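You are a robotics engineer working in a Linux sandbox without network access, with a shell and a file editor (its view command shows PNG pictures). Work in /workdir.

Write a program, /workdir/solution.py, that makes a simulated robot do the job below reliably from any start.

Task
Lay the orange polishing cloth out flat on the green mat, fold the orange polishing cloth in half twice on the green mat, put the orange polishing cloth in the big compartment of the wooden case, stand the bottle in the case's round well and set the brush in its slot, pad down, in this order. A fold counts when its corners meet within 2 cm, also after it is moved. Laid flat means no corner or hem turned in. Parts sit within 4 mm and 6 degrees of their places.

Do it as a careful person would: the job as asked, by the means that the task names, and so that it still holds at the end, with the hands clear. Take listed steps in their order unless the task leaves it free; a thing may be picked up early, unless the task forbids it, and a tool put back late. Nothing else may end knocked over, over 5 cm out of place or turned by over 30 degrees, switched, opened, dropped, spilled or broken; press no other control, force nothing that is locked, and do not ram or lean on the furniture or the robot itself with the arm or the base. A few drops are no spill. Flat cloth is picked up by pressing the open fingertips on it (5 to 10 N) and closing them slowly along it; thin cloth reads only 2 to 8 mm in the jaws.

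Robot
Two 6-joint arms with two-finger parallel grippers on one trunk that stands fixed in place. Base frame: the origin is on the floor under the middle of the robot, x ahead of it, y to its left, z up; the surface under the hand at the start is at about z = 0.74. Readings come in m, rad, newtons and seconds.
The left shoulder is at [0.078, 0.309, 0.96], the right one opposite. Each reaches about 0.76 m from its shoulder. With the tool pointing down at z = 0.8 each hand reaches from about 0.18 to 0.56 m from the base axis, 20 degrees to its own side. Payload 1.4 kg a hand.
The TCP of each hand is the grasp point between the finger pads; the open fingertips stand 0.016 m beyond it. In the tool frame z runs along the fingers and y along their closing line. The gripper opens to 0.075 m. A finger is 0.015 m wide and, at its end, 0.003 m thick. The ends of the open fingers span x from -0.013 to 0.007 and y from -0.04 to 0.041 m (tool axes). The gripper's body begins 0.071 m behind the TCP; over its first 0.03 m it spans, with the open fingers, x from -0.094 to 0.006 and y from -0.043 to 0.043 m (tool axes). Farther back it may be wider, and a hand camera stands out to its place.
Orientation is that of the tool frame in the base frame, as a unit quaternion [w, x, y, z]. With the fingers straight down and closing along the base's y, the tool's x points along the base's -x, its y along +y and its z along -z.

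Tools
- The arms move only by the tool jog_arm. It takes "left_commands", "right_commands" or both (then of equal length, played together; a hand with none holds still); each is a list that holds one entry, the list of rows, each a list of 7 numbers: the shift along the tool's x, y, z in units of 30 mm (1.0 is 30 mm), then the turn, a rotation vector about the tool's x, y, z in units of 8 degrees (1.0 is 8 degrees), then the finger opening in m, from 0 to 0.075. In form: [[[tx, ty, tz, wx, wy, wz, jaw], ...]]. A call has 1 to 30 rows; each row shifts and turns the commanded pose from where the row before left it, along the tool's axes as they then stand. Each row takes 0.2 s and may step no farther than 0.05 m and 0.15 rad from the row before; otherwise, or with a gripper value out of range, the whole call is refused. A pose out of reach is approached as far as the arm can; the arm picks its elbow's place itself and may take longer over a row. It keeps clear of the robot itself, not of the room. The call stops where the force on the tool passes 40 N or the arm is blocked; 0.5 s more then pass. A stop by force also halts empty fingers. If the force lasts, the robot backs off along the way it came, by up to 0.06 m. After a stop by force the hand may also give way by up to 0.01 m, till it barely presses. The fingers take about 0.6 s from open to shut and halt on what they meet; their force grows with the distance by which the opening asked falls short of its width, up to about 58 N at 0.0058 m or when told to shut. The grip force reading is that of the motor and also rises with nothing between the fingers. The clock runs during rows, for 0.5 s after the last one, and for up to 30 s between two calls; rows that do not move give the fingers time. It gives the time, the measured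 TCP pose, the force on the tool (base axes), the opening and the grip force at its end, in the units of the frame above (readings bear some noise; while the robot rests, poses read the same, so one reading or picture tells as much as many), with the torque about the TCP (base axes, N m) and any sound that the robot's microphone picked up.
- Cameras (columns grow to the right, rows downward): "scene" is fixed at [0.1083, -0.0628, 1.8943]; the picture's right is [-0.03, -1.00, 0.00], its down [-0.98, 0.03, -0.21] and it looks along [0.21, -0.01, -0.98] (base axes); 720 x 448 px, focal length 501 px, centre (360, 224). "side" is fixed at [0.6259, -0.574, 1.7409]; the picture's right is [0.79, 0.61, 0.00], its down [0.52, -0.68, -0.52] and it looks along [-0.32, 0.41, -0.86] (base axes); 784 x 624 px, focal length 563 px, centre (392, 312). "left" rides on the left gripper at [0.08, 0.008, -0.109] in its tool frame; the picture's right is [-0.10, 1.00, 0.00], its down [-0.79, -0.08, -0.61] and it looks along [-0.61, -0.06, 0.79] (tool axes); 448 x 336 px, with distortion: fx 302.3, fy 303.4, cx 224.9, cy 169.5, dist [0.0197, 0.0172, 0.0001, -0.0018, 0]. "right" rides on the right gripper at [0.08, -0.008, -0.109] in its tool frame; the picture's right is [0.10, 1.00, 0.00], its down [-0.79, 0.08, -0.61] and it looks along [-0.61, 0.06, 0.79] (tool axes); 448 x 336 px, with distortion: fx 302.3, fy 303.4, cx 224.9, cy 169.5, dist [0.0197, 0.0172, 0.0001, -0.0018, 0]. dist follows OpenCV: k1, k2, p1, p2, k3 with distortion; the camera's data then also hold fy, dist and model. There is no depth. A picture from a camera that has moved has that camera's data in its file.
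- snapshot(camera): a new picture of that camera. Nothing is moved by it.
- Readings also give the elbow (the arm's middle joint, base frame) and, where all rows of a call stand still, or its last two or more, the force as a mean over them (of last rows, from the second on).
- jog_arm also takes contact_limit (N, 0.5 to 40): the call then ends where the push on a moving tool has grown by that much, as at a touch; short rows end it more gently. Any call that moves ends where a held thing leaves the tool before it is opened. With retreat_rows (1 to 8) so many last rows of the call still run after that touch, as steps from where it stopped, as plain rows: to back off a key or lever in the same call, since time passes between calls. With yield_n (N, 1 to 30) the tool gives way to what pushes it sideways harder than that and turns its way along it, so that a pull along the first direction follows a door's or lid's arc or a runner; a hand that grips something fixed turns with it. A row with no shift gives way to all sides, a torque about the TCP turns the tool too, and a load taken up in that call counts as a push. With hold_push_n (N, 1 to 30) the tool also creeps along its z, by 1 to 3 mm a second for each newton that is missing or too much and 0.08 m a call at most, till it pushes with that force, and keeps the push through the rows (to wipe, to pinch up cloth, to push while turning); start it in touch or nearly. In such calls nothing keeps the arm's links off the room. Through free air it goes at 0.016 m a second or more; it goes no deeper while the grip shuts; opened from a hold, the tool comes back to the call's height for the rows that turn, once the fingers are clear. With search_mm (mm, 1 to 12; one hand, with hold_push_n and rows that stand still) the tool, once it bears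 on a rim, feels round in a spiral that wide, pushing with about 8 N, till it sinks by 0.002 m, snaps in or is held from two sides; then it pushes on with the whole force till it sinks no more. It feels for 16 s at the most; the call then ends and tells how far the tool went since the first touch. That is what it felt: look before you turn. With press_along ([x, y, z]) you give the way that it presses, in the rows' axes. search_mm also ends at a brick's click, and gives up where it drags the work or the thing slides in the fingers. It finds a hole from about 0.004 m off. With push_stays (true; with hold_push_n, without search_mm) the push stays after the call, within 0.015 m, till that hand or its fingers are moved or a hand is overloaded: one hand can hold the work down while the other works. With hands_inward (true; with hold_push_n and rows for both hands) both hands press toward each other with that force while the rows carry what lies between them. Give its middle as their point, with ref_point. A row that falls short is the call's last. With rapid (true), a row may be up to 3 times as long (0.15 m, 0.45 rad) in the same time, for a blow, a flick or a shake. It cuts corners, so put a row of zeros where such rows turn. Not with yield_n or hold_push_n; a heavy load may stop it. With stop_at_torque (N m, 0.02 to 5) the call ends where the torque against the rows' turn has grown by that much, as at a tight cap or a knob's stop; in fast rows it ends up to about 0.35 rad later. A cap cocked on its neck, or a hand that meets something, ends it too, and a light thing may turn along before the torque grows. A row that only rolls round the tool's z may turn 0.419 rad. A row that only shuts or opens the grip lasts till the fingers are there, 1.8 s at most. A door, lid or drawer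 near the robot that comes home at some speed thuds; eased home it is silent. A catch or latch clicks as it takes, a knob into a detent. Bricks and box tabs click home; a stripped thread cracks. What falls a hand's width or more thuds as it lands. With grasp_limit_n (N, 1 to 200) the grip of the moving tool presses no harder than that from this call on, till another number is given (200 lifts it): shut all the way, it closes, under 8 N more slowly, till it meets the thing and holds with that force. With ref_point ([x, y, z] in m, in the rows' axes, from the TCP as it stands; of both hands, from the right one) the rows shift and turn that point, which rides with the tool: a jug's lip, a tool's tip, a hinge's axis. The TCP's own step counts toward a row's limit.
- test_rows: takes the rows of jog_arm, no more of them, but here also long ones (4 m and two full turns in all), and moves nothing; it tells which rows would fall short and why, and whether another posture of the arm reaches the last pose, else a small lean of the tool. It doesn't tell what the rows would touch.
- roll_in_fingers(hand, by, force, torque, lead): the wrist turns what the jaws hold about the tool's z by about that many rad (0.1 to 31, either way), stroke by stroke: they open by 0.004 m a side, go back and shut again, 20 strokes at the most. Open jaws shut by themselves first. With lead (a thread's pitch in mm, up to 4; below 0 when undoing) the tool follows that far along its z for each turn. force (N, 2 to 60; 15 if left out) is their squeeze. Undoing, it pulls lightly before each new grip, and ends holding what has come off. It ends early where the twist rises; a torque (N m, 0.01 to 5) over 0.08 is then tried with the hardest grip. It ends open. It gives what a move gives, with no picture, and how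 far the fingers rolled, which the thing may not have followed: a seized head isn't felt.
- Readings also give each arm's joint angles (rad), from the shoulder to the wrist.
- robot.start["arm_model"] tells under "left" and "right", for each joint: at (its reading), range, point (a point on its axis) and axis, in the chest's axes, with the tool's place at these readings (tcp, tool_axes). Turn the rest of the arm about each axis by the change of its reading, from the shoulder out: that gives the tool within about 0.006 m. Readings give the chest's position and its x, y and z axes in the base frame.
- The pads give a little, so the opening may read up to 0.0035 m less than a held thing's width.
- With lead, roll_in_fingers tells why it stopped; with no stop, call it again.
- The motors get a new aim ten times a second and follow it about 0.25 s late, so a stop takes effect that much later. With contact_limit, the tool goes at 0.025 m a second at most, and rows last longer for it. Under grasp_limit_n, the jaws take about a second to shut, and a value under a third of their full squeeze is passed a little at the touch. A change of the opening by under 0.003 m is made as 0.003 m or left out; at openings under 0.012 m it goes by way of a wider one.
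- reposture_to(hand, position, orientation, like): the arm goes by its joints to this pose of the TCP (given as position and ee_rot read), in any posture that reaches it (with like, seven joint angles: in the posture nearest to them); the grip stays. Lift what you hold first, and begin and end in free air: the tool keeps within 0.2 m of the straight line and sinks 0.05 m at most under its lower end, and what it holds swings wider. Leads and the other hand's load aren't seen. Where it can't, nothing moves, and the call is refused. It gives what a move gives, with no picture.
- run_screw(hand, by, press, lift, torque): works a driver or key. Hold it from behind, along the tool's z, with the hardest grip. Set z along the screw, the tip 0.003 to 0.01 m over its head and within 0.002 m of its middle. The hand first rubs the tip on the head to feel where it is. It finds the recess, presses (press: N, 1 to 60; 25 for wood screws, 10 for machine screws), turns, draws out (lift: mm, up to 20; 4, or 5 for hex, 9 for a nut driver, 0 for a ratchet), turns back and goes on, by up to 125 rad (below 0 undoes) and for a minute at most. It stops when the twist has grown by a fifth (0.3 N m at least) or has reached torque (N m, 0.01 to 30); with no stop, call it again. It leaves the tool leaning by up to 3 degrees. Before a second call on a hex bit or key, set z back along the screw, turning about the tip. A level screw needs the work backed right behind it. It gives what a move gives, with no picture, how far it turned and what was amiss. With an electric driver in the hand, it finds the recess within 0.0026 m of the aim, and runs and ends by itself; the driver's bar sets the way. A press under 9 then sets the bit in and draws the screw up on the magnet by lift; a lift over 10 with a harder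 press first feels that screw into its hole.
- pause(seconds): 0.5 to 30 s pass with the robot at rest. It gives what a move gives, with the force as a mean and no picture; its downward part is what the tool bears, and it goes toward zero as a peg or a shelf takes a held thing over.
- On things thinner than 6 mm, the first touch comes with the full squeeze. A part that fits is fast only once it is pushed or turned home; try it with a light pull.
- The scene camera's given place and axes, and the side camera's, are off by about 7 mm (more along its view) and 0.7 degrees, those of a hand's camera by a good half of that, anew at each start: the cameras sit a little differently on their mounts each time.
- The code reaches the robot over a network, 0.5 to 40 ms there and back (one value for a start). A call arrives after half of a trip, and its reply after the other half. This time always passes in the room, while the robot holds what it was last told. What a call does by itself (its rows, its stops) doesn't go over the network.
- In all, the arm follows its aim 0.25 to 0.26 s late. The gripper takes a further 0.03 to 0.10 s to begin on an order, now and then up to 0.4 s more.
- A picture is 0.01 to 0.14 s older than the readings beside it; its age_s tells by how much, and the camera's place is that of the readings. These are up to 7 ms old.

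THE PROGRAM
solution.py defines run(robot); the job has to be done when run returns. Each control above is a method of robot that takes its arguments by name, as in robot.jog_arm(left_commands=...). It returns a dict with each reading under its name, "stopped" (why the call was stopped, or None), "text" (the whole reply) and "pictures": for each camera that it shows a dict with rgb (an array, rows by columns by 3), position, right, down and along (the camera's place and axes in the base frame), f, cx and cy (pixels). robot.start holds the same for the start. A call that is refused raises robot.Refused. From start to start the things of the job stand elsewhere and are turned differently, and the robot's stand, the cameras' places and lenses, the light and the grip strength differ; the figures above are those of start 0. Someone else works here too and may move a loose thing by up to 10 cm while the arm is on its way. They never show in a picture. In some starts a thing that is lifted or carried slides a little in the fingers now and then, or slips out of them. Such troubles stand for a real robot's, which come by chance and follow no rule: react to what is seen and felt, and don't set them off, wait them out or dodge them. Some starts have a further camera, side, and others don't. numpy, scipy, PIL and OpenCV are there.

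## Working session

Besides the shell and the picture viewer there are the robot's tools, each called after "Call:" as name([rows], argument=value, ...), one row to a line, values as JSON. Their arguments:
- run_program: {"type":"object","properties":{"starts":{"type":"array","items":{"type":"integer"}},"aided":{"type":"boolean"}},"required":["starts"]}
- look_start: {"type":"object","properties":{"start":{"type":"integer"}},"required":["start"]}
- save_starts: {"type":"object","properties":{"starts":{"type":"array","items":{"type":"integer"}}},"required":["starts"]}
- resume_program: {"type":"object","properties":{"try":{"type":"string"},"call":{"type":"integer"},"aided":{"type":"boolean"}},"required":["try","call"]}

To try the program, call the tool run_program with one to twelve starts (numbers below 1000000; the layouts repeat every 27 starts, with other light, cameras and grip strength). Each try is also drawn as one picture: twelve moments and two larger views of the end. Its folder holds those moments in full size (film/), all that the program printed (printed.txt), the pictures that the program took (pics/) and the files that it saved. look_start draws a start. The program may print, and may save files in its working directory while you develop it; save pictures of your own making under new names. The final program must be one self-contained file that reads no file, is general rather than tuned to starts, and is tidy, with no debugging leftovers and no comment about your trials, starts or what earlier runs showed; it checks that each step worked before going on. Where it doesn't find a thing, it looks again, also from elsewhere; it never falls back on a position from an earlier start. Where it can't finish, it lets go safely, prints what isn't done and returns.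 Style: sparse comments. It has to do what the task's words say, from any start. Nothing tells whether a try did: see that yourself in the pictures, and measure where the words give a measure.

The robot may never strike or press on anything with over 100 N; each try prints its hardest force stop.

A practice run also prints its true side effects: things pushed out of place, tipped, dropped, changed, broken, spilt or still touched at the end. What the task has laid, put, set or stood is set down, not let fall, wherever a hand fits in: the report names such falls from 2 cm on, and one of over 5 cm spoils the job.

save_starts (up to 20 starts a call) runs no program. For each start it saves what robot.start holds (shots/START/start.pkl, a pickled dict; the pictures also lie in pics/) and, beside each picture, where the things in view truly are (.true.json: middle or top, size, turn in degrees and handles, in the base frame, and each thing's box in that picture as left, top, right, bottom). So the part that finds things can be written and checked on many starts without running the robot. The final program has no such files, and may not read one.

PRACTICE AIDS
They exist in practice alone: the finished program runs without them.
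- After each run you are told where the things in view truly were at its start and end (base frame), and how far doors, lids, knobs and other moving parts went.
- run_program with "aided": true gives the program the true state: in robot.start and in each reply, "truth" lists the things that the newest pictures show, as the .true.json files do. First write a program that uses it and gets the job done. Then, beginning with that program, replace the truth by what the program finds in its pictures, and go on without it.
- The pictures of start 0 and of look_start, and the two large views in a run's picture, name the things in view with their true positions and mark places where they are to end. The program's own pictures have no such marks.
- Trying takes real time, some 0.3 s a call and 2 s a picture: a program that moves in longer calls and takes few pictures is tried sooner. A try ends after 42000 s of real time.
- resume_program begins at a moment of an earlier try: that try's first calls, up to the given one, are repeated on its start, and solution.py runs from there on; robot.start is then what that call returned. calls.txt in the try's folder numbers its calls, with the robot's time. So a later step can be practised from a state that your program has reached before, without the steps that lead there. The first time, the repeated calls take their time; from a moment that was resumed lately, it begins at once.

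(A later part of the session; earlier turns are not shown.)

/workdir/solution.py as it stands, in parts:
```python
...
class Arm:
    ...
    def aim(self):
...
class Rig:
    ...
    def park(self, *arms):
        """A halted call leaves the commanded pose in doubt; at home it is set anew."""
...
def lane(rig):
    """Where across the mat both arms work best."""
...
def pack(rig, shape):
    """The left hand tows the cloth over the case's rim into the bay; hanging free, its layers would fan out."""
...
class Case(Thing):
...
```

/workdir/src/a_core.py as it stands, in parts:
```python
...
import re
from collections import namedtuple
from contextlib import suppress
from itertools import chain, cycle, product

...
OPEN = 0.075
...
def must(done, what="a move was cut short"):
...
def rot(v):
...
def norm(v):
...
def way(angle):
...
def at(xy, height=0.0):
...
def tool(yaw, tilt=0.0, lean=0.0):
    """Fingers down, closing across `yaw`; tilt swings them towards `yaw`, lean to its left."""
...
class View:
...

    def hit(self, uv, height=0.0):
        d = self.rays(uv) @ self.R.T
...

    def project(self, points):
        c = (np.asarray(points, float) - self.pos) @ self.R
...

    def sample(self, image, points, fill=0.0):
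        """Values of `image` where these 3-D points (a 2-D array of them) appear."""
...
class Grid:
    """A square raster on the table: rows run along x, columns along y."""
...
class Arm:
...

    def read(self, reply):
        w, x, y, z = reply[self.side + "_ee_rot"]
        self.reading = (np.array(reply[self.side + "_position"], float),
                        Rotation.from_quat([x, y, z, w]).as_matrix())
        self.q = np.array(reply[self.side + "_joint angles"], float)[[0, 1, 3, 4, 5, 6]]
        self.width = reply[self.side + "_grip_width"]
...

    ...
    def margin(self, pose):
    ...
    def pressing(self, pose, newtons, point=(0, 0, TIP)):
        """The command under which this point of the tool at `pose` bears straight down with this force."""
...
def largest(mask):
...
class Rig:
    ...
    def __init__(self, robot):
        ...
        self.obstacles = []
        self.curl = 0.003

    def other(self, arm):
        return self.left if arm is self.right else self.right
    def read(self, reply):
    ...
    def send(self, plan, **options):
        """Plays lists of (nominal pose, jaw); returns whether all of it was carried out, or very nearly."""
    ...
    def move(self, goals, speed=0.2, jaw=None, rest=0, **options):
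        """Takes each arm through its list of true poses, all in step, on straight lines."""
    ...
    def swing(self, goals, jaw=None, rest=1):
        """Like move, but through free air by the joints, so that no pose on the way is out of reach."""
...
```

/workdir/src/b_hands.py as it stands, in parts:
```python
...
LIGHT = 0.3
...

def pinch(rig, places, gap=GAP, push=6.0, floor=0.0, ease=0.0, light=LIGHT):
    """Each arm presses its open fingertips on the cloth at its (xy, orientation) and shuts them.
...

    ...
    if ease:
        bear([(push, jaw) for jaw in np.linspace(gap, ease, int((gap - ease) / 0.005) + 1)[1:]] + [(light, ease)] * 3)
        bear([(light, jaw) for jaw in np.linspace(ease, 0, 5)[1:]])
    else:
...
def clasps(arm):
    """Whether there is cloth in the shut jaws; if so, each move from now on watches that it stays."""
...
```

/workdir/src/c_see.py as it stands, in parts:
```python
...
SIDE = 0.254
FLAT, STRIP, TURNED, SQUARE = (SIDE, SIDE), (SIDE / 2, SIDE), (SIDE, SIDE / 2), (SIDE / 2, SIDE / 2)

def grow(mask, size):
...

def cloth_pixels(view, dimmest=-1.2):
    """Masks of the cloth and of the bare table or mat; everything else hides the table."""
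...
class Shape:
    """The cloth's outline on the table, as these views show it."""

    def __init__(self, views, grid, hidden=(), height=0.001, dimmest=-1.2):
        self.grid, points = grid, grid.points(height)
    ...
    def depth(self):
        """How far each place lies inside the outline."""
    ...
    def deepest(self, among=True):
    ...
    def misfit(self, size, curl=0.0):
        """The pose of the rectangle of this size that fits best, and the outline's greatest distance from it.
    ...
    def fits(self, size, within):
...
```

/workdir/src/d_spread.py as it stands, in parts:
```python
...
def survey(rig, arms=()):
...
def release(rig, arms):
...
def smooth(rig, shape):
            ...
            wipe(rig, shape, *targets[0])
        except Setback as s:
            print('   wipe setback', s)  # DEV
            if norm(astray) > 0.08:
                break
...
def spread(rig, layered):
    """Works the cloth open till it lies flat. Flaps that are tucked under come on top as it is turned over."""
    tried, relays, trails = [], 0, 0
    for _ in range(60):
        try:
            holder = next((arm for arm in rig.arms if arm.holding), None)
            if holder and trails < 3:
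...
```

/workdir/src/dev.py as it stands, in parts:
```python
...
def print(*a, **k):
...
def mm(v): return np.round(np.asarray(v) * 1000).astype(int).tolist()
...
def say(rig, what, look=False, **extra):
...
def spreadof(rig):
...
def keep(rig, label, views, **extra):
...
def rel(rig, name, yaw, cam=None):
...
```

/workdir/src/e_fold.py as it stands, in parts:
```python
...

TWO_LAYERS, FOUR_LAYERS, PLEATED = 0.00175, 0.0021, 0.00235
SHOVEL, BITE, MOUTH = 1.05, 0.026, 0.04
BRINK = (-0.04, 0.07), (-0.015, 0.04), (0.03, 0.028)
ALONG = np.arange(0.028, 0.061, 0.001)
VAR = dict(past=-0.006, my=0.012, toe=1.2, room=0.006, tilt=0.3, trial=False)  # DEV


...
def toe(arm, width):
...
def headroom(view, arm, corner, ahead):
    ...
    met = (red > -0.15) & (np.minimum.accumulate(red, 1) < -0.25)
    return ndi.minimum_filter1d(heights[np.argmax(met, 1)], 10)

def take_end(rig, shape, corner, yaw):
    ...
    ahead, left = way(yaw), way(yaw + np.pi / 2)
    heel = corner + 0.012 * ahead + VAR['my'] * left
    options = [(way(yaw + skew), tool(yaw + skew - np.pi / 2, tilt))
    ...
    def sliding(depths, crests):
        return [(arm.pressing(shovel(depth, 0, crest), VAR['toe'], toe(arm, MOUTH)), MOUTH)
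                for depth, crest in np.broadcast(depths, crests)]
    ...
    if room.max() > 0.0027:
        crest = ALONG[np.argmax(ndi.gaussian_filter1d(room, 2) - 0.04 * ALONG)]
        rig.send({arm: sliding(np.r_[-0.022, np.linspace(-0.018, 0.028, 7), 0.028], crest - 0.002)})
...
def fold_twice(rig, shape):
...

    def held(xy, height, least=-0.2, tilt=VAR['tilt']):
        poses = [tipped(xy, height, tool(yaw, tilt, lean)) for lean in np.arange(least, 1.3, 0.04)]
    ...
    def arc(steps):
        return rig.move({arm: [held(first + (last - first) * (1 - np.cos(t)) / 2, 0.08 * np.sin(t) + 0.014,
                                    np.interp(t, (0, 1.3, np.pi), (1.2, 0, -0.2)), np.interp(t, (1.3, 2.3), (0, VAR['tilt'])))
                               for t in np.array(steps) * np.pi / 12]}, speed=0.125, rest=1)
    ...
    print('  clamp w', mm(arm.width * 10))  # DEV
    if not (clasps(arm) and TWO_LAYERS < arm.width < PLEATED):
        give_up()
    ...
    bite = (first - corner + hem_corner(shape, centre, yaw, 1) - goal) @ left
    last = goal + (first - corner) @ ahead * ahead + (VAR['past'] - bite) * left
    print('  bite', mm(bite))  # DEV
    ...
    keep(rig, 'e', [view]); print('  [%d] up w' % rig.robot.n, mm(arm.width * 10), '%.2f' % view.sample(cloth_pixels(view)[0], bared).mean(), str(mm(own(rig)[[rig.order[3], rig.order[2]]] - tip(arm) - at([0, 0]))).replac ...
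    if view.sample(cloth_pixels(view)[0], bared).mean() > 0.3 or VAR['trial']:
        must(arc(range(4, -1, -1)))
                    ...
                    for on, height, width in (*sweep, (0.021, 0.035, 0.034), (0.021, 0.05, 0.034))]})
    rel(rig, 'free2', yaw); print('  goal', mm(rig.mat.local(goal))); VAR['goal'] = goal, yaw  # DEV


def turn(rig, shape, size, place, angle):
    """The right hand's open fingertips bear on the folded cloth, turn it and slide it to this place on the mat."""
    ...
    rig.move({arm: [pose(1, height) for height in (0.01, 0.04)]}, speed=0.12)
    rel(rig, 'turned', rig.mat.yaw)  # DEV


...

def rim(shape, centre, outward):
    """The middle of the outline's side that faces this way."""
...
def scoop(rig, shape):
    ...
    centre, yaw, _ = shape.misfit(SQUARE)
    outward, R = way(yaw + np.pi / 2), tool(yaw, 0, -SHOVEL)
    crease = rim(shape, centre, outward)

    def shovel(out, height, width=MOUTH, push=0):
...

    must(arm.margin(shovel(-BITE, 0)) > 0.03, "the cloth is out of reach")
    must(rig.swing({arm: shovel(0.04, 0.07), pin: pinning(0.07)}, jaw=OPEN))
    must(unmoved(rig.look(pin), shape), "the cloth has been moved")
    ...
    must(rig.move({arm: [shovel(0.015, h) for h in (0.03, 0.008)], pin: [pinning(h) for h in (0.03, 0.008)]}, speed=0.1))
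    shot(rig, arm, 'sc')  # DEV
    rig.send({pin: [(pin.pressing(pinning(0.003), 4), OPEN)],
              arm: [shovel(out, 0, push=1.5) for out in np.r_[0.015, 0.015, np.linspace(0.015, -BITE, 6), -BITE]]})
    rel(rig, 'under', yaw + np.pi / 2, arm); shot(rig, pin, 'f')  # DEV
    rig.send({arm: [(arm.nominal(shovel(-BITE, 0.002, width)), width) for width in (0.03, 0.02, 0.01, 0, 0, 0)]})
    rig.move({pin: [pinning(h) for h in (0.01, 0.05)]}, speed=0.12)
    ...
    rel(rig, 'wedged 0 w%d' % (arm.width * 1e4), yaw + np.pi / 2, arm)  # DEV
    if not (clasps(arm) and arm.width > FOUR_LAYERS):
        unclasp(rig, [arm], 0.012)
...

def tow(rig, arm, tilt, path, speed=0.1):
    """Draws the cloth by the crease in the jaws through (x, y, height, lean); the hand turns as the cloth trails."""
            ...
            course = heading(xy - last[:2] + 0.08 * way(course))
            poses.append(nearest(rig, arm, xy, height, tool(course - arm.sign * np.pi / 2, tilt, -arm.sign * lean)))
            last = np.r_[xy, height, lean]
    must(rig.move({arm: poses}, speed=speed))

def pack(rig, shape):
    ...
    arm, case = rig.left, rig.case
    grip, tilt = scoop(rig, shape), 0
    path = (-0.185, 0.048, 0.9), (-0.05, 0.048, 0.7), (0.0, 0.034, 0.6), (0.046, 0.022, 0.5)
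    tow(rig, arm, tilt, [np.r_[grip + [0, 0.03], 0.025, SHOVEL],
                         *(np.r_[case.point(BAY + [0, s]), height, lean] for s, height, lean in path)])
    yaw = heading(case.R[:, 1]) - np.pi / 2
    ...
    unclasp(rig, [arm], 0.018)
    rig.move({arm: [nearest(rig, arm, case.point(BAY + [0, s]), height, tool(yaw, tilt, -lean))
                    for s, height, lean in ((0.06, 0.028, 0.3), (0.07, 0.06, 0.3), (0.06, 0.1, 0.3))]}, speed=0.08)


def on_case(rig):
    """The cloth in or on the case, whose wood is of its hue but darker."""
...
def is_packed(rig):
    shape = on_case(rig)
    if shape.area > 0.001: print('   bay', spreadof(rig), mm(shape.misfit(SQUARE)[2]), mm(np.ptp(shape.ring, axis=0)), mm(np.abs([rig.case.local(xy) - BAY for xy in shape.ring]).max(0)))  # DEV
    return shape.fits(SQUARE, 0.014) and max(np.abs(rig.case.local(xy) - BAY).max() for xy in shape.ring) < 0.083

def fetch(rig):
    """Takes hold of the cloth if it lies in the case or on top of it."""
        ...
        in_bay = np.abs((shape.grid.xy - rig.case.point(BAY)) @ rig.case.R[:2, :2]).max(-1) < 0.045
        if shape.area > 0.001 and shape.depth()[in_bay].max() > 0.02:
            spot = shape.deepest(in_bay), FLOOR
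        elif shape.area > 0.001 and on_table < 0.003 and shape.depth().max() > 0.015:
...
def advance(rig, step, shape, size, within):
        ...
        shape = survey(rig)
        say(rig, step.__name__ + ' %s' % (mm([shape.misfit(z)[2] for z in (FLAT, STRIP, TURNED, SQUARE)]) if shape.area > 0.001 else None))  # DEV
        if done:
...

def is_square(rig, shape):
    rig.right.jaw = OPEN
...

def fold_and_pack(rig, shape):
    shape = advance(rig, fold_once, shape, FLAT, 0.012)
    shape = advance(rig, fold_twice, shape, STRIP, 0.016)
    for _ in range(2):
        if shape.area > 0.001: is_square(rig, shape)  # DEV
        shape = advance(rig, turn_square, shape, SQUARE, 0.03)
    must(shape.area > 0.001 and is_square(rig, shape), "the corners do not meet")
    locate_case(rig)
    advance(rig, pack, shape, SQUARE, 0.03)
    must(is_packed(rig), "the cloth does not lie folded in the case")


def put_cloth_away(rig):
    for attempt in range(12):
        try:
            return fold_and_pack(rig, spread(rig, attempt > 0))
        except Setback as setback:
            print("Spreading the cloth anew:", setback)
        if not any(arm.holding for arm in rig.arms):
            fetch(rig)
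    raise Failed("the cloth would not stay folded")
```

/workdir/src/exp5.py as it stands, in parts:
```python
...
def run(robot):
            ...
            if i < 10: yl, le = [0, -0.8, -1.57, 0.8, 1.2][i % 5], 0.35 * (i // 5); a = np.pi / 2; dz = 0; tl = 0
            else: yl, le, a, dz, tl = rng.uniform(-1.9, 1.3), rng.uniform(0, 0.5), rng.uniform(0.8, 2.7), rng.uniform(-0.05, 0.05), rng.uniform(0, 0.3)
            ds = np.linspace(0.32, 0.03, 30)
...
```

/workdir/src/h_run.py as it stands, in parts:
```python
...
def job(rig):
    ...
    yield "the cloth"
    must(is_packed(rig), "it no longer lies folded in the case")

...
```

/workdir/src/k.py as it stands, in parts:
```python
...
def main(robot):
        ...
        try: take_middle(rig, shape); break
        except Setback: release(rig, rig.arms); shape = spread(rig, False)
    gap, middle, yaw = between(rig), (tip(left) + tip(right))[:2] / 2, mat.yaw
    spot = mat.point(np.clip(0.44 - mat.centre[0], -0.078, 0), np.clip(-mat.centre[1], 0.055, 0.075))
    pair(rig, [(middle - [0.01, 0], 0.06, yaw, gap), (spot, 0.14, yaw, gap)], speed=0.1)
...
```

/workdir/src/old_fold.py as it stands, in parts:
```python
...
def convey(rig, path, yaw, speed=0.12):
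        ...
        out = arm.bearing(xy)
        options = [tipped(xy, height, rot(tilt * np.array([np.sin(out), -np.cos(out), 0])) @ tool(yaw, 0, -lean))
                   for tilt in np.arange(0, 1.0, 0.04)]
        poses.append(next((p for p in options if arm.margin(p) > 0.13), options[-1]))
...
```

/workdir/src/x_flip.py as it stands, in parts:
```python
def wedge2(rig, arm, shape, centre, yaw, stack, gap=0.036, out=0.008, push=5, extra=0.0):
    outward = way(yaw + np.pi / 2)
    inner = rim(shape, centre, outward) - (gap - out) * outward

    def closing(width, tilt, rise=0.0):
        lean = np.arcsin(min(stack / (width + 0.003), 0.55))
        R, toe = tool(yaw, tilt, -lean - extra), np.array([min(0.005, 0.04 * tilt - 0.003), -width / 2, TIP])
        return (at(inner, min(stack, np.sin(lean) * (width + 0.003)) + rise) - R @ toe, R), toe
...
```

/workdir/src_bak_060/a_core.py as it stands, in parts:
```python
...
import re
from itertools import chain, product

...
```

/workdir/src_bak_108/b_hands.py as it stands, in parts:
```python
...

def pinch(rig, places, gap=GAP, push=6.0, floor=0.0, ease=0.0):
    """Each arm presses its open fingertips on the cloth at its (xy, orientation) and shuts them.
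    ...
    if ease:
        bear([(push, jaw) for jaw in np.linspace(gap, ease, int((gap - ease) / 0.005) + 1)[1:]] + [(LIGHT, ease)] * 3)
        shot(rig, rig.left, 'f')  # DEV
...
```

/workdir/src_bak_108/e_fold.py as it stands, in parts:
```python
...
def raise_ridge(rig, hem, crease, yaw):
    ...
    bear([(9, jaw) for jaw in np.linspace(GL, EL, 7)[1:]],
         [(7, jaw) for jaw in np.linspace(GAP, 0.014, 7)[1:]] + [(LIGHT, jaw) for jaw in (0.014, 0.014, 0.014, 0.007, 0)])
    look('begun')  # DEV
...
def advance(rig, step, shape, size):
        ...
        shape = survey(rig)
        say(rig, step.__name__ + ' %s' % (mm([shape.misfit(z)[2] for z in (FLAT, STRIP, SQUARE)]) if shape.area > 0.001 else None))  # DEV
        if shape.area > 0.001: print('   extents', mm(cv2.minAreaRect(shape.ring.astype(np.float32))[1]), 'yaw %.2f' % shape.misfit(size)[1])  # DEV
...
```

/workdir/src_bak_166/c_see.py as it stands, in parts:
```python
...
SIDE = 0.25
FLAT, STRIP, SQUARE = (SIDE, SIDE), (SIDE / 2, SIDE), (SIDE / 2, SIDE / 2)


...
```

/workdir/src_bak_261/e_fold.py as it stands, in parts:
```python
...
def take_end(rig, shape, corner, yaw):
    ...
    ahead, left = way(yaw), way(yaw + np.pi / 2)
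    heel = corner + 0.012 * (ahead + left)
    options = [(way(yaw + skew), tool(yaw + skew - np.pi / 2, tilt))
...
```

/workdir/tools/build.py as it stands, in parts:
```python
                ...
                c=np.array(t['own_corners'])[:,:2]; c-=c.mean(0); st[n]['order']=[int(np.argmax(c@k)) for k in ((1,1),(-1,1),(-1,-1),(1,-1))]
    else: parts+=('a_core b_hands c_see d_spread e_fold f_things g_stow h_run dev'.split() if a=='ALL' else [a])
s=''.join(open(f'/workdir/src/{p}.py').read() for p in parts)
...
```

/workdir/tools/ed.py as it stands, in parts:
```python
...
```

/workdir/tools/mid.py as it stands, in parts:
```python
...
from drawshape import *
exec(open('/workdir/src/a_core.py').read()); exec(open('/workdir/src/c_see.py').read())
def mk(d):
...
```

```bash
cd /workdir; cp -r src src_bak_265; python3 - <<'E'
exec(open('tools/ed.py').read())
sub('a_core','from collections import namedtuple\n','')
sub('a_core','import chain, cycle, product','import chain, product')
sub('a_core',"        self.curl = 0.003\n","        self.curl = 0.003\n        self.time = 0.0\n")
sub('a_core',"""    def read(self, reply):
        for arm in self.arms:
            arm.read(reply)
""","""    def read(self, reply):
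        self.time = reply["time"]
        for arm in self.arms:
            arm.read(reply)
""")
sub('c_see','FLAT, STRIP, TURNED, SQUARE = (SIDE, SIDE), (SIDE / 2, SIDE), (SIDE, SIDE / 2), (SIDE / 2, SIDE / 2)','FLAT, STRIP, SQUARE = (SIDE, SIDE), (SIDE / 2, SIDE), (SIDE / 2, SIDE / 2)\nON_MAT, IN_CASE = -1.2, -0.55')
sub('c_see','def cloth_pixels(view, dimmest=-1.2)','def cloth_pixels(view, dimmest=ON_MAT)')
sub('c_see','height=0.001, dimmest=-1.2)','height=0.001, dimmest=ON_MAT)')
open('src/c_see.py','a').write('''

def shadows(view, points, cloth, *blurs):
    """How much darker than its surroundings each of these points of the cloth is, in units of the picture's grain."""
    inner = ndi.binary_erosion(cloth, iterations=4, border_value=1)
    must(inner.any(), "the cloth has been moved")
    light = view.sample(np.log(view.rgb.sum(2) + 8.0), points) * inner
    fine, coarse = (ndi.gaussian_filter(light, s) / (ndi.gaussian_filter(np.float32(inner), s) + 1e-6) for s in blurs)
    shade = (coarse - fine) * inner
    return np.clip(shade / max(np.median(np.abs(shade[inner])), 0.001), -9, 9)


def has_flap(view, shape, height):
    """Whether the edge of a layer that is turned back shows on top of the folded cloth."""
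    shade = shadows(view, shape.grid.points(height), shape.mask, 0.8, 2.4)
    print('   flap', (shade[shape.depth() > 0.03] > 6).sum())  # DEV
    return (shade[shape.depth() > 0.03] > 6).sum() > 40


def last_corner(view, corner, along, across, dimmest):
    """The farthest place along a hem at which a layer ends: the outline steps out there, or a thin shadow runs inward."""
    step, run = 0.0004, np.arange(5, 75)
    t = np.arange(-0.016, 0.07, step)
    points, rows = corner + t[:, None, None] * np.r_[along, 0] + t[:, None] * np.r_[across, 0], np.arange(len(t))
    cloth = view.sample(cv2.GaussianBlur(np.float32(cloth_pixels(view, dimmest)[0]), (0, 0), 1), points)
    body = largest(cloth > 0.5)
    first = np.where(body.any(1), body.argmax(1), len(t) - 1)
    hem = t[first] - step * (cloth[rows, first] + cloth[rows, first - 1] - 1)
    jump = np.roll(hem, 6) - hem
    jump -= np.minimum(ndi.median_filter(jump, 31), 0.001)
    steps = (jump > 0.0008) & (hem < 0.03) & ~grow(view.sample(view.hidden, points, 1) > 0, 15)[rows, first]
    shade = shadows(view, points, body, (1.3, 3), (4, 3))
    lines = np.max([ndi.map_coordinates(shade, [rows[:, None] + slope * run, first[:, None] + run], order=1).mean(1)
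                    for slope in np.arange(-1.1, 0.46, 0.05)], 0)
    edges = (lines > 3.2) & (lines == ndi.maximum_filter1d(lines, 17))
    last = rows[(steps | edges) & (t < 0.055)].max(initial=0)
    print('      step', mm(t[steps & (t < 0.055)].max(initial=-1)), 'line', mm(t[edges & (t < 0.055)].max(initial=-1)))  # DEV
    return t[last] * along + hem[last] * across
''')
sub('b_hands','floor=0.0, ease=0.0, light=LIGHT)','floor=0.0, ease=0.0)')
sub('b_hands','[(light, ease)] * 3','[(LIGHT, ease)] * 3'); sub('b_hands','[(light, jaw) for','[(LIGHT, jaw) for')
sub('d_spread',"    for _ in range(60):\n        try:\n            holder","    while rig.time < PATIENCE:\n        try:\n            holder")
sub('e_fold','TWO_LAYERS, FOUR_LAYERS, PLEATED = 0.00175, 0.0021, 0.00235','FOUR_LAYERS, PLEATED, BUNCHED = 0.002, 0.00235, 0.006\nMEETING = 0.0195')
sub('e_fold','ALONG = np.arange(0.028, 0.061, 0.001)\nVAR = dict(past=-0.006, my=0.012, toe=1.2, room=0.006, tilt=0.3, trial=False)  # DEV\n','ALONG = np.arange(0.031, 0.061, 0.001)\n')
sub('e_fold',"0.012 * ahead + VAR['my'] * left","0.012 * (ahead + left)")
sub('e_fold',"VAR['toe']","1.2")
sub('e_fold',"tilt=VAR['tilt']","tilt=0.3"); sub('e_fold',"(0, VAR['tilt'])","(0, 0.3)")
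sub('e_fold',"+ (VAR['past'] - bite) * left","- (bite + 0.0045) * left")
sub('e_fold'," or VAR['trial']","")
sub('e_fold',"    return ndi.minimum_filter1d(heights[np.argmax(met, 1)], 10)","    return ndi.minimum_filter1d(heights[np.argmax(met, 1)], 10)")
sub('e_fold',"crest = ALONG[np.argmax(ndi.gaussian_filter1d(room, 2) - 0.04 * ALONG)]","crest = max(ALONG[np.argmax(ndi.gaussian_filter1d(room, 2) - 0.04 * ALONG)], 0.037)")
sub('e_fold',"clasps(arm) and TWO_LAYERS < arm.width < PLEATED","clasps(arm) and arm.width < PLEATED")
sub('e_fold',"""    rel(rig, 'free2', yaw); print('  goal', mm(rig.mat.local(goal))); VAR['goal'] = goal, yaw  # DEV
""","""    rel(rig, 'free2', yaw)  # DEV
    release(rig, rig.arms)
    shape = survey(rig)
    if shape.area > 0.001: print('   over', mm((hem_corner(shape, centre, yaw, 1) - goal) @ left), 'crease', mm((goal - rim(shape, shape.centre - 0.025 * ahead, -left)) @ left), 'length', mm((goal - corner) @ left))  # DEV
    rig.overshoot = (hem_corner(shape, centre, yaw, 1) - goal) @ left if shape.area > 0.001 else 0.0
""")
sub('a_core',"        self.time = 0.0\n","        self.time = self.overshoot = 0.0\n")
sub('e_fold',"""    outward, R = way(yaw + np.pi / 2), tool(yaw, 0, -SHOVEL)
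    crease = rim(shape, centre, outward)
""","""    outward = way(yaw + np.pi / 2)
    crease = rim(shape, centre, outward)
    tools = [tool(yaw + skew, 0, -SHOVEL) for skew in np.arange(0, 0.45, 0.05)]
    R = next((R for R in tools if arm.margin((at(crease - BITE * outward) - R @ toe(arm, MOUTH), R)) > 0.08), None)
    must(R is not None, "the cloth is out of reach")
""")
sub('e_fold',"""    must(arm.margin(shovel(-BITE, 0)) > 0.03, "the cloth is out of reach")\n""","")
sub('e_fold',"clasps(arm) and arm.width > FOUR_LAYERS","clasps(arm) and FOUR_LAYERS < arm.width < BUNCHED")
sub('e_fold',"    shot(rig, arm, 'sc')  # DEV\n","")
sub('e_fold',"    rel(rig, 'under', yaw + np.pi / 2, arm); shot(rig, pin, 'f')  # DEV\n","")
sub('e_fold',"    rel(rig, 'turned', rig.mat.yaw)  # DEV\n","")
cut('e_fold','def turn(rig','def rim(','''def turn(rig, shape):
    """The right hand's open fingertips bear on the folded cloth and give it a quarter turn near the middle of the mat."""
    def pose(share, height):
        *xy, yaw = first + share * (last - first)
        return tipped(xy, height, tool(yaw + offset, tilt))

    arm, first = rig.right, np.hstack(shape.misfit(SQUARE)[:2])
    last = np.r_[rig.mat.point(-0.045, -0.005), rig.mat.yaw + np.pi / 2]
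    offset, tilt = arm.bearing(last) - np.pi / 4, np.interp(norm(first[:2] - arm.base), (0.53, 0.57), (0.45, 0.6))
    must(rig.swing({arm: pose(0, 0.07)}, jaw=OPEN) and unmoved(rig.look(arm), shape), "the cloth has been moved")
    must(rig.move({arm: [pose(0, height) for height in (0.03, 0.006)]}, speed=0.12))
    rig.send({arm: [(arm.pressing(pose(share, 0), 4), OPEN) for share in np.r_[0, 0, np.linspace(0, 1.07, 19), 1.07, 1]]})
    rig.move({arm: [pose(1, height) for height in (0.01, 0.04)]}, speed=0.12)


''')
sub('e_fold','def tow(rig, arm, tilt, path, speed=0.1):','def tow(rig, arm, path):')
sub('e_fold','np.pi / 2, tilt, -arm.sign * lean)','np.pi / 2, 0, -arm.sign * lean)'); sub('e_fold','poses}, speed=speed))','poses}, speed=0.1))')
sub('e_fold','grip, tilt = scoop(rig, shape), 0','grip = scoop(rig, shape)')
sub('e_fold',"""    tow(rig, arm, tilt, [np.r_[grip + [0, 0.03], 0.025, SHOVEL],
                         *(""","""    tow(rig, arm, [np.r_[grip + [0, 0.03], 0.025, SHOVEL],
                   *(""")
sub('e_fold','tool(yaw, tilt, -lean))\n','tool(yaw, 0, -lean))\n')
cut('e_fold','def on_case(rig','def fetch(','''def corners_meet(rig, arm, view, shape, key, floor, dimmest):
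    """Whether the twice folded cloth lies smooth, with its four corners together on the side that `key` points to."""
    if shape.area > 0.001: print('   square', spreadof(rig), mm(shape.misfit(SQUARE)[2]))  # DEV
    if not shape.fits(SQUARE, 0.018) or has_flap(view, shape, floor + 0.004):
        return False
    centre, yaw, _ = shape.misfit(SQUARE)
    axes = -rot([0, 0, yaw])[:2, :2] * key
    local = (shape.ring - centre) @ axes
    corner, gaps = centre + axes @ local[local.max(1) < -0.01].min(0), []
    for height, slant in ((0.07, 0.48), (0.09, 0.4), (0.08, 0.56)):
        view = inspect(rig, arm, at(corner + axes @ (0.01, 0.01), floor), height, slant)
        ends = [last_corner(view, at(corner, floor + 0.004), *pair, dimmest) for pair in (axes.T, axes.T[::-1])]
        gaps.append(norm(ends[0] - ends[1]))
        keep(rig, 'gap', [view], corner=corner, axes=axes, floor=floor, dimmest=dimmest)  # DEV
    print('   [%d] gaps' % rig.robot.n, mm(gaps), 'true', spreadof(rig))  # DEV
    return np.median(gaps) < MEETING


def is_square(rig, shape):
    rig.right.jaw = OPEN
    view = inspect(rig, rig.right, at(shape.centre), 0.21, 0.46)
    keep(rig, 'sq', [view])  # DEV
    shape = Shape([view], Grid(shape.centre, 0.2, 0.001), rig.obstacles, 0.004)
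    return corners_meet(rig, rig.right, view, shape, (-1, 1), 0.0, ON_MAT) and rig.overshoot < MEETING


def on_case(rig):
    """A picture of the case and the cloth in or on it; its wood is of the cloth's hue, but darker."""
    rig.left.jaw = OPEN
    view = inspect(rig, rig.left, at(rig.case.point(BAY), FLOOR), 0.24)
    keep(rig, 'bay', [view], case=(rig.case.p, rig.case.R))  # DEV
    return view, Shape([view], Grid(rig.case.point((0, 0)), 0.24, 0.001), height=FLOOR + 0.004, dimmest=IN_CASE)


def in_bay(rig, shape):
    if shape.area > 0.001: print('   inbay', mm(np.abs([rig.case.local(xy) - BAY for xy in shape.ring]).max(0)))  # DEV
    return shape.fits(SQUARE, 0.02) and max(np.abs(rig.case.local(xy) - BAY).max() for xy in shape.ring) < 0.087


def is_packed(rig):
    view, shape = on_case(rig)
    return in_bay(rig, shape) and corners_meet(rig, rig.left, view, shape, (1, -1), FLOOR, IN_CASE)


''')
sub('e_fold',"        shape = on_case(rig)\n        in_bay = np","        shape = on_case(rig)[1]\n        middle = np")
sub('e_fold',"shape.depth()[in_bay].max()","shape.depth()[middle].max()"); sub('e_fold',"shape.deepest(in_bay)","shape.deepest(middle)")
sub('e_fold',"(FLAT, STRIP, TURNED, SQUARE)","(FLAT, STRIP, SQUARE)")
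s=open('src/e_fold.py').read(); i=s.rindex('def is_square'); 
open('src/e_fold.py','w').write(s[:i]+'''def fold_and_pack(rig, shape):
    shape = advance(rig, fold_once, shape, FLAT, 0.012)
    shape = advance(rig, fold_twice, shape, STRIP, 0.016)
    must(shape.area > 0.001 and is_square(rig, shape), "the corners do not meet")
    for _ in range(2):
        shape = advance(rig, turn, shape, SQUARE, 0.03)
    locate_case(rig)
    advance(rig, pack, shape, SQUARE, 0.03)
    must(is_packed(rig), "the cloth does not lie folded in the case")


def put_cloth_away(rig):
    layered = False
    while True:
        try:
            shape = spread(rig, layered)
            say(rig, 'flat')  # DEV
            return fold_and_pack(rig, shape)
        except Setback as setback:
            print("Spreading the cloth anew:", setback)
        layered = True
        if not any(arm.holding for arm in rig.arms):
            fetch(rig)
''')
sub('h_run','must(is_packed(rig), "it no longer','must(in_bay(rig, on_case(rig)[1]), "it no longer')
E
sed -n 1,8p src/d_spread.py; grep -n "namedtuple\|cycle" src/{a_core,b_hands,c_see,d_spread,e_fold,f_things,g_stow}.py; cat src/full.py; grep -n "^def find_case" -A32 src/f_things.py
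```

```text
# ---------------------------------------------------------------- spreading the cloth

HEM = 0.008
ONE_LAYER = 0.0025


def main(robot):
    global LIMIT
    LIMIT = 1100
    real_run(Spy(robot))
173:def find_case(rig, views):
174-    found = []
175-    for view in views:
176-        grid, (red, yellow, light) = plan_view(rig, view, FRAME)
177-        felt = (light < -0.55) & (red > -0.4) | (red > 0.15)
178-        found += [Case(at(xy), rot([0, 0, yaw + flip])).fit(view, 0.005, 0.03) for flip in (0, np.pi)
179-                  for xy, yaw, fill in patches(grid, felt, (0.182, 0.242), 0.016, 2) if fill > 0.35]
180-    return max((c for c in found if c.cover > 0.7 and c.score > 0.36), key=lambda c: c.score, default=None)
181-
182-
183-def find_brush(rig, view):
184-    grid, (red, yellow, light) = plan_view(rig, view, 0.03)
185-    even = ndi.morphological_gradient(np.nan_to_num(light), 2) < 0.15
186-    wood = (np.abs(red - 0.3 * yellow) < 0.1) & (yellow > -0.15) & (light > -0.6)
187-    return [Brush(at(xy, support(rig, xy)), rot([0, 0, yaw])).fit(view, 0.004, 0.06)
188-            for xy, yaw, fill in patches(grid, wood * (0.6 + 0.4 * even), (0.094, 0.028), 0.012, 6) if fill > 0.1]
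189-
190-
191-def find_bottle(rig, view):
192-    grid, (red, yellow, light) = plan_view(rig, view, 0.062)
193-    blue = np.nan_to_num(np.clip(np.minimum(-red, -yellow) / 0.15 - 1.5, 0, 1.5) * (light > -0.8))
194-    return [Bottle(at(xy, support(rig, xy))).fit(view, 0.007)
195-            for xy, _, fill in patches(grid, blue, (0.025, 0.025), 0.012, 4) if fill > 0.15]
```

```bash
cd /workdir; python3 - <<'E'
exec(open('tools/ed.py').read())
sub('d_spread','ONE_LAYER = 0.0025\n','ONE_LAYER = 0.0025\nPATIENCE = 5000\n')
sub('a_core',"self.time = self.overshoot = 0.0","self.time = 0.0")
sub('e_fold',"    rig.overshoot = (hem_corner(shape, centre, yaw, 1) - goal) @ left if shape.area > 0.001 else 0.0\n",
 "    must(shape.area > 0.001 and (hem_corner(shape, centre, yaw, 1) - goal) @ left < MEETING, \"the end lies too far over\")\n")
sub('e_fold'," and rig.overshoot < MEETING","")
sub('e_fold',"""        if not any(arm.holding for arm in rig.arms):
            fetch(rig)
""","""        if not any(arm.holding for arm in rig.arms):
            with suppress(Setback):
                fetch(rig)
""")
sub('d_spread',"""        except Setback as s:
            print('   wipe setback', s)  # DEV
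""","""        except Setback:
            print('   wipe setback')  # DEV
""")
sub('full','1100','2100')
E
cat > tools/vlib.py <<'E'
import sys; sys.path.insert(0,'/workdir/tools')
from lib import *
def load(pat,*labels): return [r for d in sorted(glob.glob('/workdir/runs/'+pat)) for r in recs(d,*labels)]
def sp(r):
    o=r['own']; return mm(np.linalg.norm(o[:,None,:2]-o[:,:2],axis=2).max()),mm(np.linalg.norm(o[:,None]-o,axis=2).max())
E
cat > tools/f19.py <<'E'
from vlib import *
import lib
lib.print=lambda *a: print(a[-1],end='; ')
for r in load(sys.argv[1],'sq','bay'):
    bay=r['label']=='bay'; t=r['truth']['orange polishing cloth']; c=np.array(t['centre'][:2])-r['truth']['green mat']['top'][:2]+r['mat'][0]
    if sp(r)[0]>100 or bay!=(c[1]-r['mat'][0][1]>0.2): continue
    v=mk(r['views'][0]); h=0.004+0.01*bay; sh=Shape([v],Grid(c,0.2,0.001),(),h,IN_CASE if bay else ON_MAT)
    print(r['run'][4:],r['label'],sp(r)[0],end=' '); has_flap(v,sh,h)
E
cd tools; python3 f19.py '26[13]_*'
```

```text
108 sq 19 0; 108 sq 19 0; 108 sq 18 0; 108 bay 37 0; 108 bay 37 0; 108 sq 14 0; 108 sq 14 0; 108 sq 15 0; 108 bay 25 0; 110 sq 21 0; 110 sq 20 0; 110 sq 20 0; 110 bay 14 0; 110 bay 14 0; 110 sq 34 0; 110 sq 34 0; 110 sq 35 0; 110 bay 35 0; 113 sq 38 375; 113 sq 38 346; 113 sq 38 264; 113 bay 11 0; 113 bay 11 0; 113 sq 43 90; 113 sq 34 73; 113 sq 30 0; 113 bay 38 8; 114 sq 14 0; 114 sq 14 0; 114 sq 12 0; 116 sq 13 0; 116 sq 12 0; 116 sq 12 0; 116 bay 4 0; 117 sq 24 0; 117 sq 24 0; 117 sq 24 0; 117 bay 18 0; 117 bay 18 0; 117 sq 33 0; 117 sq 33 0; 117 sq 32 0; 117 bay 14 0; 122 sq 58 390; 122 sq 62 141; 122 sq 63 57; 122 bay 28 0; 122 bay 28 0; 122 sq 10 0; 122 sq 9 0; 124 sq 31 0; 124 sq 29 0; 124 sq 27 0; 124 sq 16 0; 124 sq 15 0; 124 sq 15 0; 128 sq 3 302; 128 sq 51 378; 128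 sq 40 354; 129 sq 31 0; 129 sq 31 0; 129 sq 30 0; 131 sq 94 121; 131 sq 92 43; 131 sq 94 35; 131 bay 95 141; 131 bay 95 134; 108 bay 6 0; 109 bay 30 0; 117 bay 11 0; 122 bay 39 0; 131 bay 41 0; 147 bay 29 0; 
```

```bash
cd /workdir; sed -i 's/> 6).sum() > 40/> 6).sum() > 20/' src/c_see.py
cat > tools/final.py <<'E'
import re,subprocess,sys
parts='a_core b_hands c_see d_spread e_fold f_things g_stow h_run'.split()
s=''.join(open('/workdir/src/%s.py'%p).read() for p in parts)
s=''.join(l for l in s.splitlines(True) if not l.rstrip().endswith('# DEV'))
compile(s,'solution.py','exec'); open(sys.argv[1] if len(sys.argv)>1 else '/workdir/solution.py','w').write(s)
import symtable,builtins,ast
top=symtable.symtable(s,'s','exec'); own={x.get_name() for x in top.get_symbols() if x.is_assigned() or x.is_imported() or x.is_namespace()}; known=own|set(dir(builtins))
def walk(t):
    for x in t.get_symbols():
        if x.is_global() and x.is_referenced() and x.get_name() not in known: print('UNDEFINED',x.get_name(),'in',t.get_name())
    for c in t.get_children(): walk(c)
walk(top)
print('unused:',[n for n in sorted(own|set(re.findall(r'def (\w+)',s))|set(re.findall(r'self\.(\w+)',s))) if len(re.findall(r'\b%s\b'%n,s))<2])
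for f in ast.walk(ast.parse(s)):
    if isinstance(f,ast.FunctionDef):
        names=[n for n in ast.walk(f) if isinstance(n,ast.Name)]; loaded={n.id for n in names if isinstance(n.ctx,ast.Load)}
        u=({n.id for n in names}|{a.arg for a in f.args.args})-loaded-{'_','self'}
        if u: print('  ',f.name,u)
print(len(s.splitlines()),'lines; long:',[i+1 for i,l in enumerate(s.splitlines()) if len(l)>125], 'DEV' in s)
E
python3 tools/final.py /tmp/final.py
cat > tools/f20.py <<'E'
from vlib import *
import lib
class R: pass
for d in sorted(glob.glob('/workdir/runs/263_*')):
    X={r['label']:r for r in recs(d,'bay','bay3')}
    if 'bay3' not in X: continue
    rig=R(); rig.case=Case(*X['bay']['case']); rig.left=R(); rig.robot=R(); rig.robot.n=0
    lib.inspect=lambda rig,arm,p,h,s=0: mk(X['bay' if h>0.2 else 'bay3']['views'][0]); lib.keep=lambda *a,**k:0; lib.spreadof=lambda rig: sp(X['bay'])
    lib.print=lambda *a: 'step' in a[0] or print(*a,end='')
    import time; t=time.time(); print('',is_packed(rig),'%.1f'%(time.time()-t))
E
cat > tools/dry22.py <<'E'
exec(open('/workdir/tools/dry0.py').read())
def unmoved(*a): return True
def rel(*a): pass
for m in MATS:
    rig=setup(m)
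    turn(rig,Sh(rig.mat.point(-0.06,0.09),0,SQUARE)); rig.park(); say(rig,'turn')
    for yaw in (0,-0.2):
        import types
        clasps=lambda arm:(setattr(arm,'width',0.003),True)[1]
        pack(rig,Sh(rig.mat.point(-0.045,-0.005),yaw,SQUARE)); rig.park(); say(rig,'pack')
    for arm,p in ((rig.left,at(rig.case.point(BAY+[0.055,-0.05]),FLOOR)),(rig.right,at(rig.mat.point(-0.125,lane(rig)+0.118)))):
        for h,s in ((0.07, 0.48), (0.09, 0.4), (0.08, 0.56)): inspect(rig,arm,p,h,s); notes.append('%.2f'%np.arccos(-arm.aim[1][2,2]))
        rig.park(); say(rig,'insp')
    builtins.print(m,*['%s %.2f %.2f %.3f %d'%l for l in log],*[n for n in notes])
E
cd tools; python3 f20.py; python3 dry22.py
```

```text
unused: ['hit']
   find_case {'yellow'}
   shows {'light'}
2349 lines; long: [] False
   inbay [75, 81]   square (6, 7) 5   flap 0   [0] gaps [3, 3, 3] true (6, 7) True 0.3
   inbay [75, 80]   square (30, 31) 6   flap 0   [0] gaps [33, 33, 33] true (30, 31) False 0.3
   inbay [80, 69]   square (11, 11) 8   flap 0   [0] gaps [8, 8, 8] true (11, 11) True 0.3
   inbay [78, 75]   square (39, 39) 12   flap 0   [0] gaps [56, 56, 56] true (39, 39) False 0.3
   inbay [80, 79]   square (41, 43) 11   flap 0   [0] gaps [41, 41, 41] true (41, 43) False 0.3
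   inbay [77, 70]   square (29, 29) 5   flap 0   [0] gaps [31, 31, 31] true (29, 29) False 0.3
(0.475, -0.155) turn 0.31 0.31 0.356 1 pack 0.31 0.31 0.045 1 pack 0.30 0.31 0.046 1 insp 0.11 0.31 0.478 1 insp 0.31 0.22 0.265 1 0.05 0.00 0.10 0.10 0.10 0.10
(0.525, -0.155) turn 0.31 0.31 0.363 1 pack 0.26 0.31 0.044 1 pack 0.11 0.31 0.045 1 insp 0.11 0.31 0.494 1 insp 0.31 0.18 0.297 1 0.10 0.15 0.05 0.05 0.00 0.10
(0.525, -0.005) turn 0.31 0.13 0.226 1 pack 0.12 0.31 0.044 1 pack 0.06 0.31 0.045 1 insp 0.17 0.31 0.624 1 insp 0.31 0.16 0.223 1 0.05 0.10 0.00 0.20 0.25 0.15
(0.475, 0.045) turn 0.31 0.12 0.180 1 pack 0.18 0.31 0.045 1 pack 0.18 0.31 0.046 1 insp 0.17 0.31 0.643 1 insp 0.31 0.11 0.187 1 0.10 0.05 0.10 0.15 0.15 0.10
(0.475, -0.105) turn 0.31 0.31 0.313 1 pack 0.31 0.31 0.045 1 pack 0.31 0.31 0.047 1 insp 0.10 0.31 0.532 1 insp 0.31 0.17 0.231 1 0.10 0.05 0.10 0.05 0.00 0.10
(0.425, -0.055) turn 0.31 0.31 0.259 1 pack 0.31 0.31 0.047 1 pack 0.31 0.31 0.048 1 insp 0.31 0.31 0.567 1 insp 0.31 0.11 0.172 1 0.10 0.10 0.10 0.00 0.00 0.05
(0.525, -0.105) turn 0.31 0.31 0.320 1 pack 0.26 0.31 0.044 1 pack 0.12 0.31 0.045 1 insp 0.10 0.31 0.543 1 insp 0.31 0.16 0.262 1 0.10 0.10 0.00 0.05 0.10 0.00
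(0.475, -0.005) turn 0.31 0.27 0.227 1 pack 0.29 0.31 0.045 1 pack 0.29 0.31 0.046 1 insp 0.19 0.31 0.622 1 insp 0.31 0.12 0.193 1 0.10 0.05 0.10 0.10 0.15 0.05
(0.525, -0.055) turn 0.31 0.25 0.278 1 pack 0.18 0.31 0.044 1 pack 0.09 0.31 0.045 1 insp 0.14 0.31 0.589 1 insp 0.31 0.14 0.231 1 0.05 0.10 0.00 0.15 0.20 0.10
(0.475, -0.055) turn 0.31 0.31 0.270 1 pack 0.31 0.31 0.045 1 pack 0.31 0.31 0.047 1 insp 0.17 0.31 0.584 1 insp 0.31 0.12 0.201 1 0.10 0.05 0.10 0.05 0.10 0.00
(0.425, -0.105) turn 0.31 0.31 0.300 1 pack 0.31 0.31 0.047 1 pack 0.31 0.31 0.048 1 insp 0.30 0.31 0.514 1 insp 0.31 0.18 0.198 1 0.10 0.10 0.10 0.10 0.10 0.10
(0.425, -0.005) turn 0.31 0.31 0.217 1 pack 0.31 0.31 0.047 1 pack 0.31 0.31 0.048 1 insp 0.31 0.31 0.605 1 insp 0.31 0.11 0.165 1 0.10 0.10 0.10 0.05 0.05 0.00
(0.575, -0.055) turn 0.31 0.10 0.275 1 pack 0.12 0.22 0.042 1 pack 0.10 0.31 0.043 1 insp 0.14 0.31 0.591 1 insp 0.31 0.16 0.261 1 0.20 0.25 0.15 0.25 0.30 0.20
```

```bash
cd /workdir; python3 - <<'E'
exec(open('tools/ed.py').read())
cut('a_core','    def hit(self','    def project(','')
sub('full','2100','1600')
E
grep -n "\.hit(" src/dev.py; python3 tools/build.py ALL full; cat > tools/f12.sh <<'E'
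for d in /workdir/runs/$1; do echo == ${d##*/}; grep -E "\] flat|free1|    in |clamp|up w|free2|   over|gaps|wedged|\] bay|setback [ftp]|EXC|anew|inbay|square|flap [1-9]|stowed|Not put|are in the|SLIP|stopped" $d/log.txt | sed -e 's/ open .*//; s/ b \[.*//; s/  */ /g; s/^ \[[0-9]*\]//; s/setback fold_twice the right hand.*/MISS/; s/setback pack the left.*/MISS/; s/Spreading the cloth anew: the/\nANEW/; s/ in \([0-9]*\) .*/ in\1/; s/clamp w /w/; s/ up w [0-9]*\( [0-9.]*\).*/\1/; s/free1 [0-9/]*/f1/; s/ true .*//; s/! stopped \([0-9]*\).*left the tool.*/slip/; s/\(stopped.\{50\}\).*/\1/' | tr '\n' '|' | sed 's/|ANEW/\n ANEW/g'; echo; done
E
```

```text
(no output)
```

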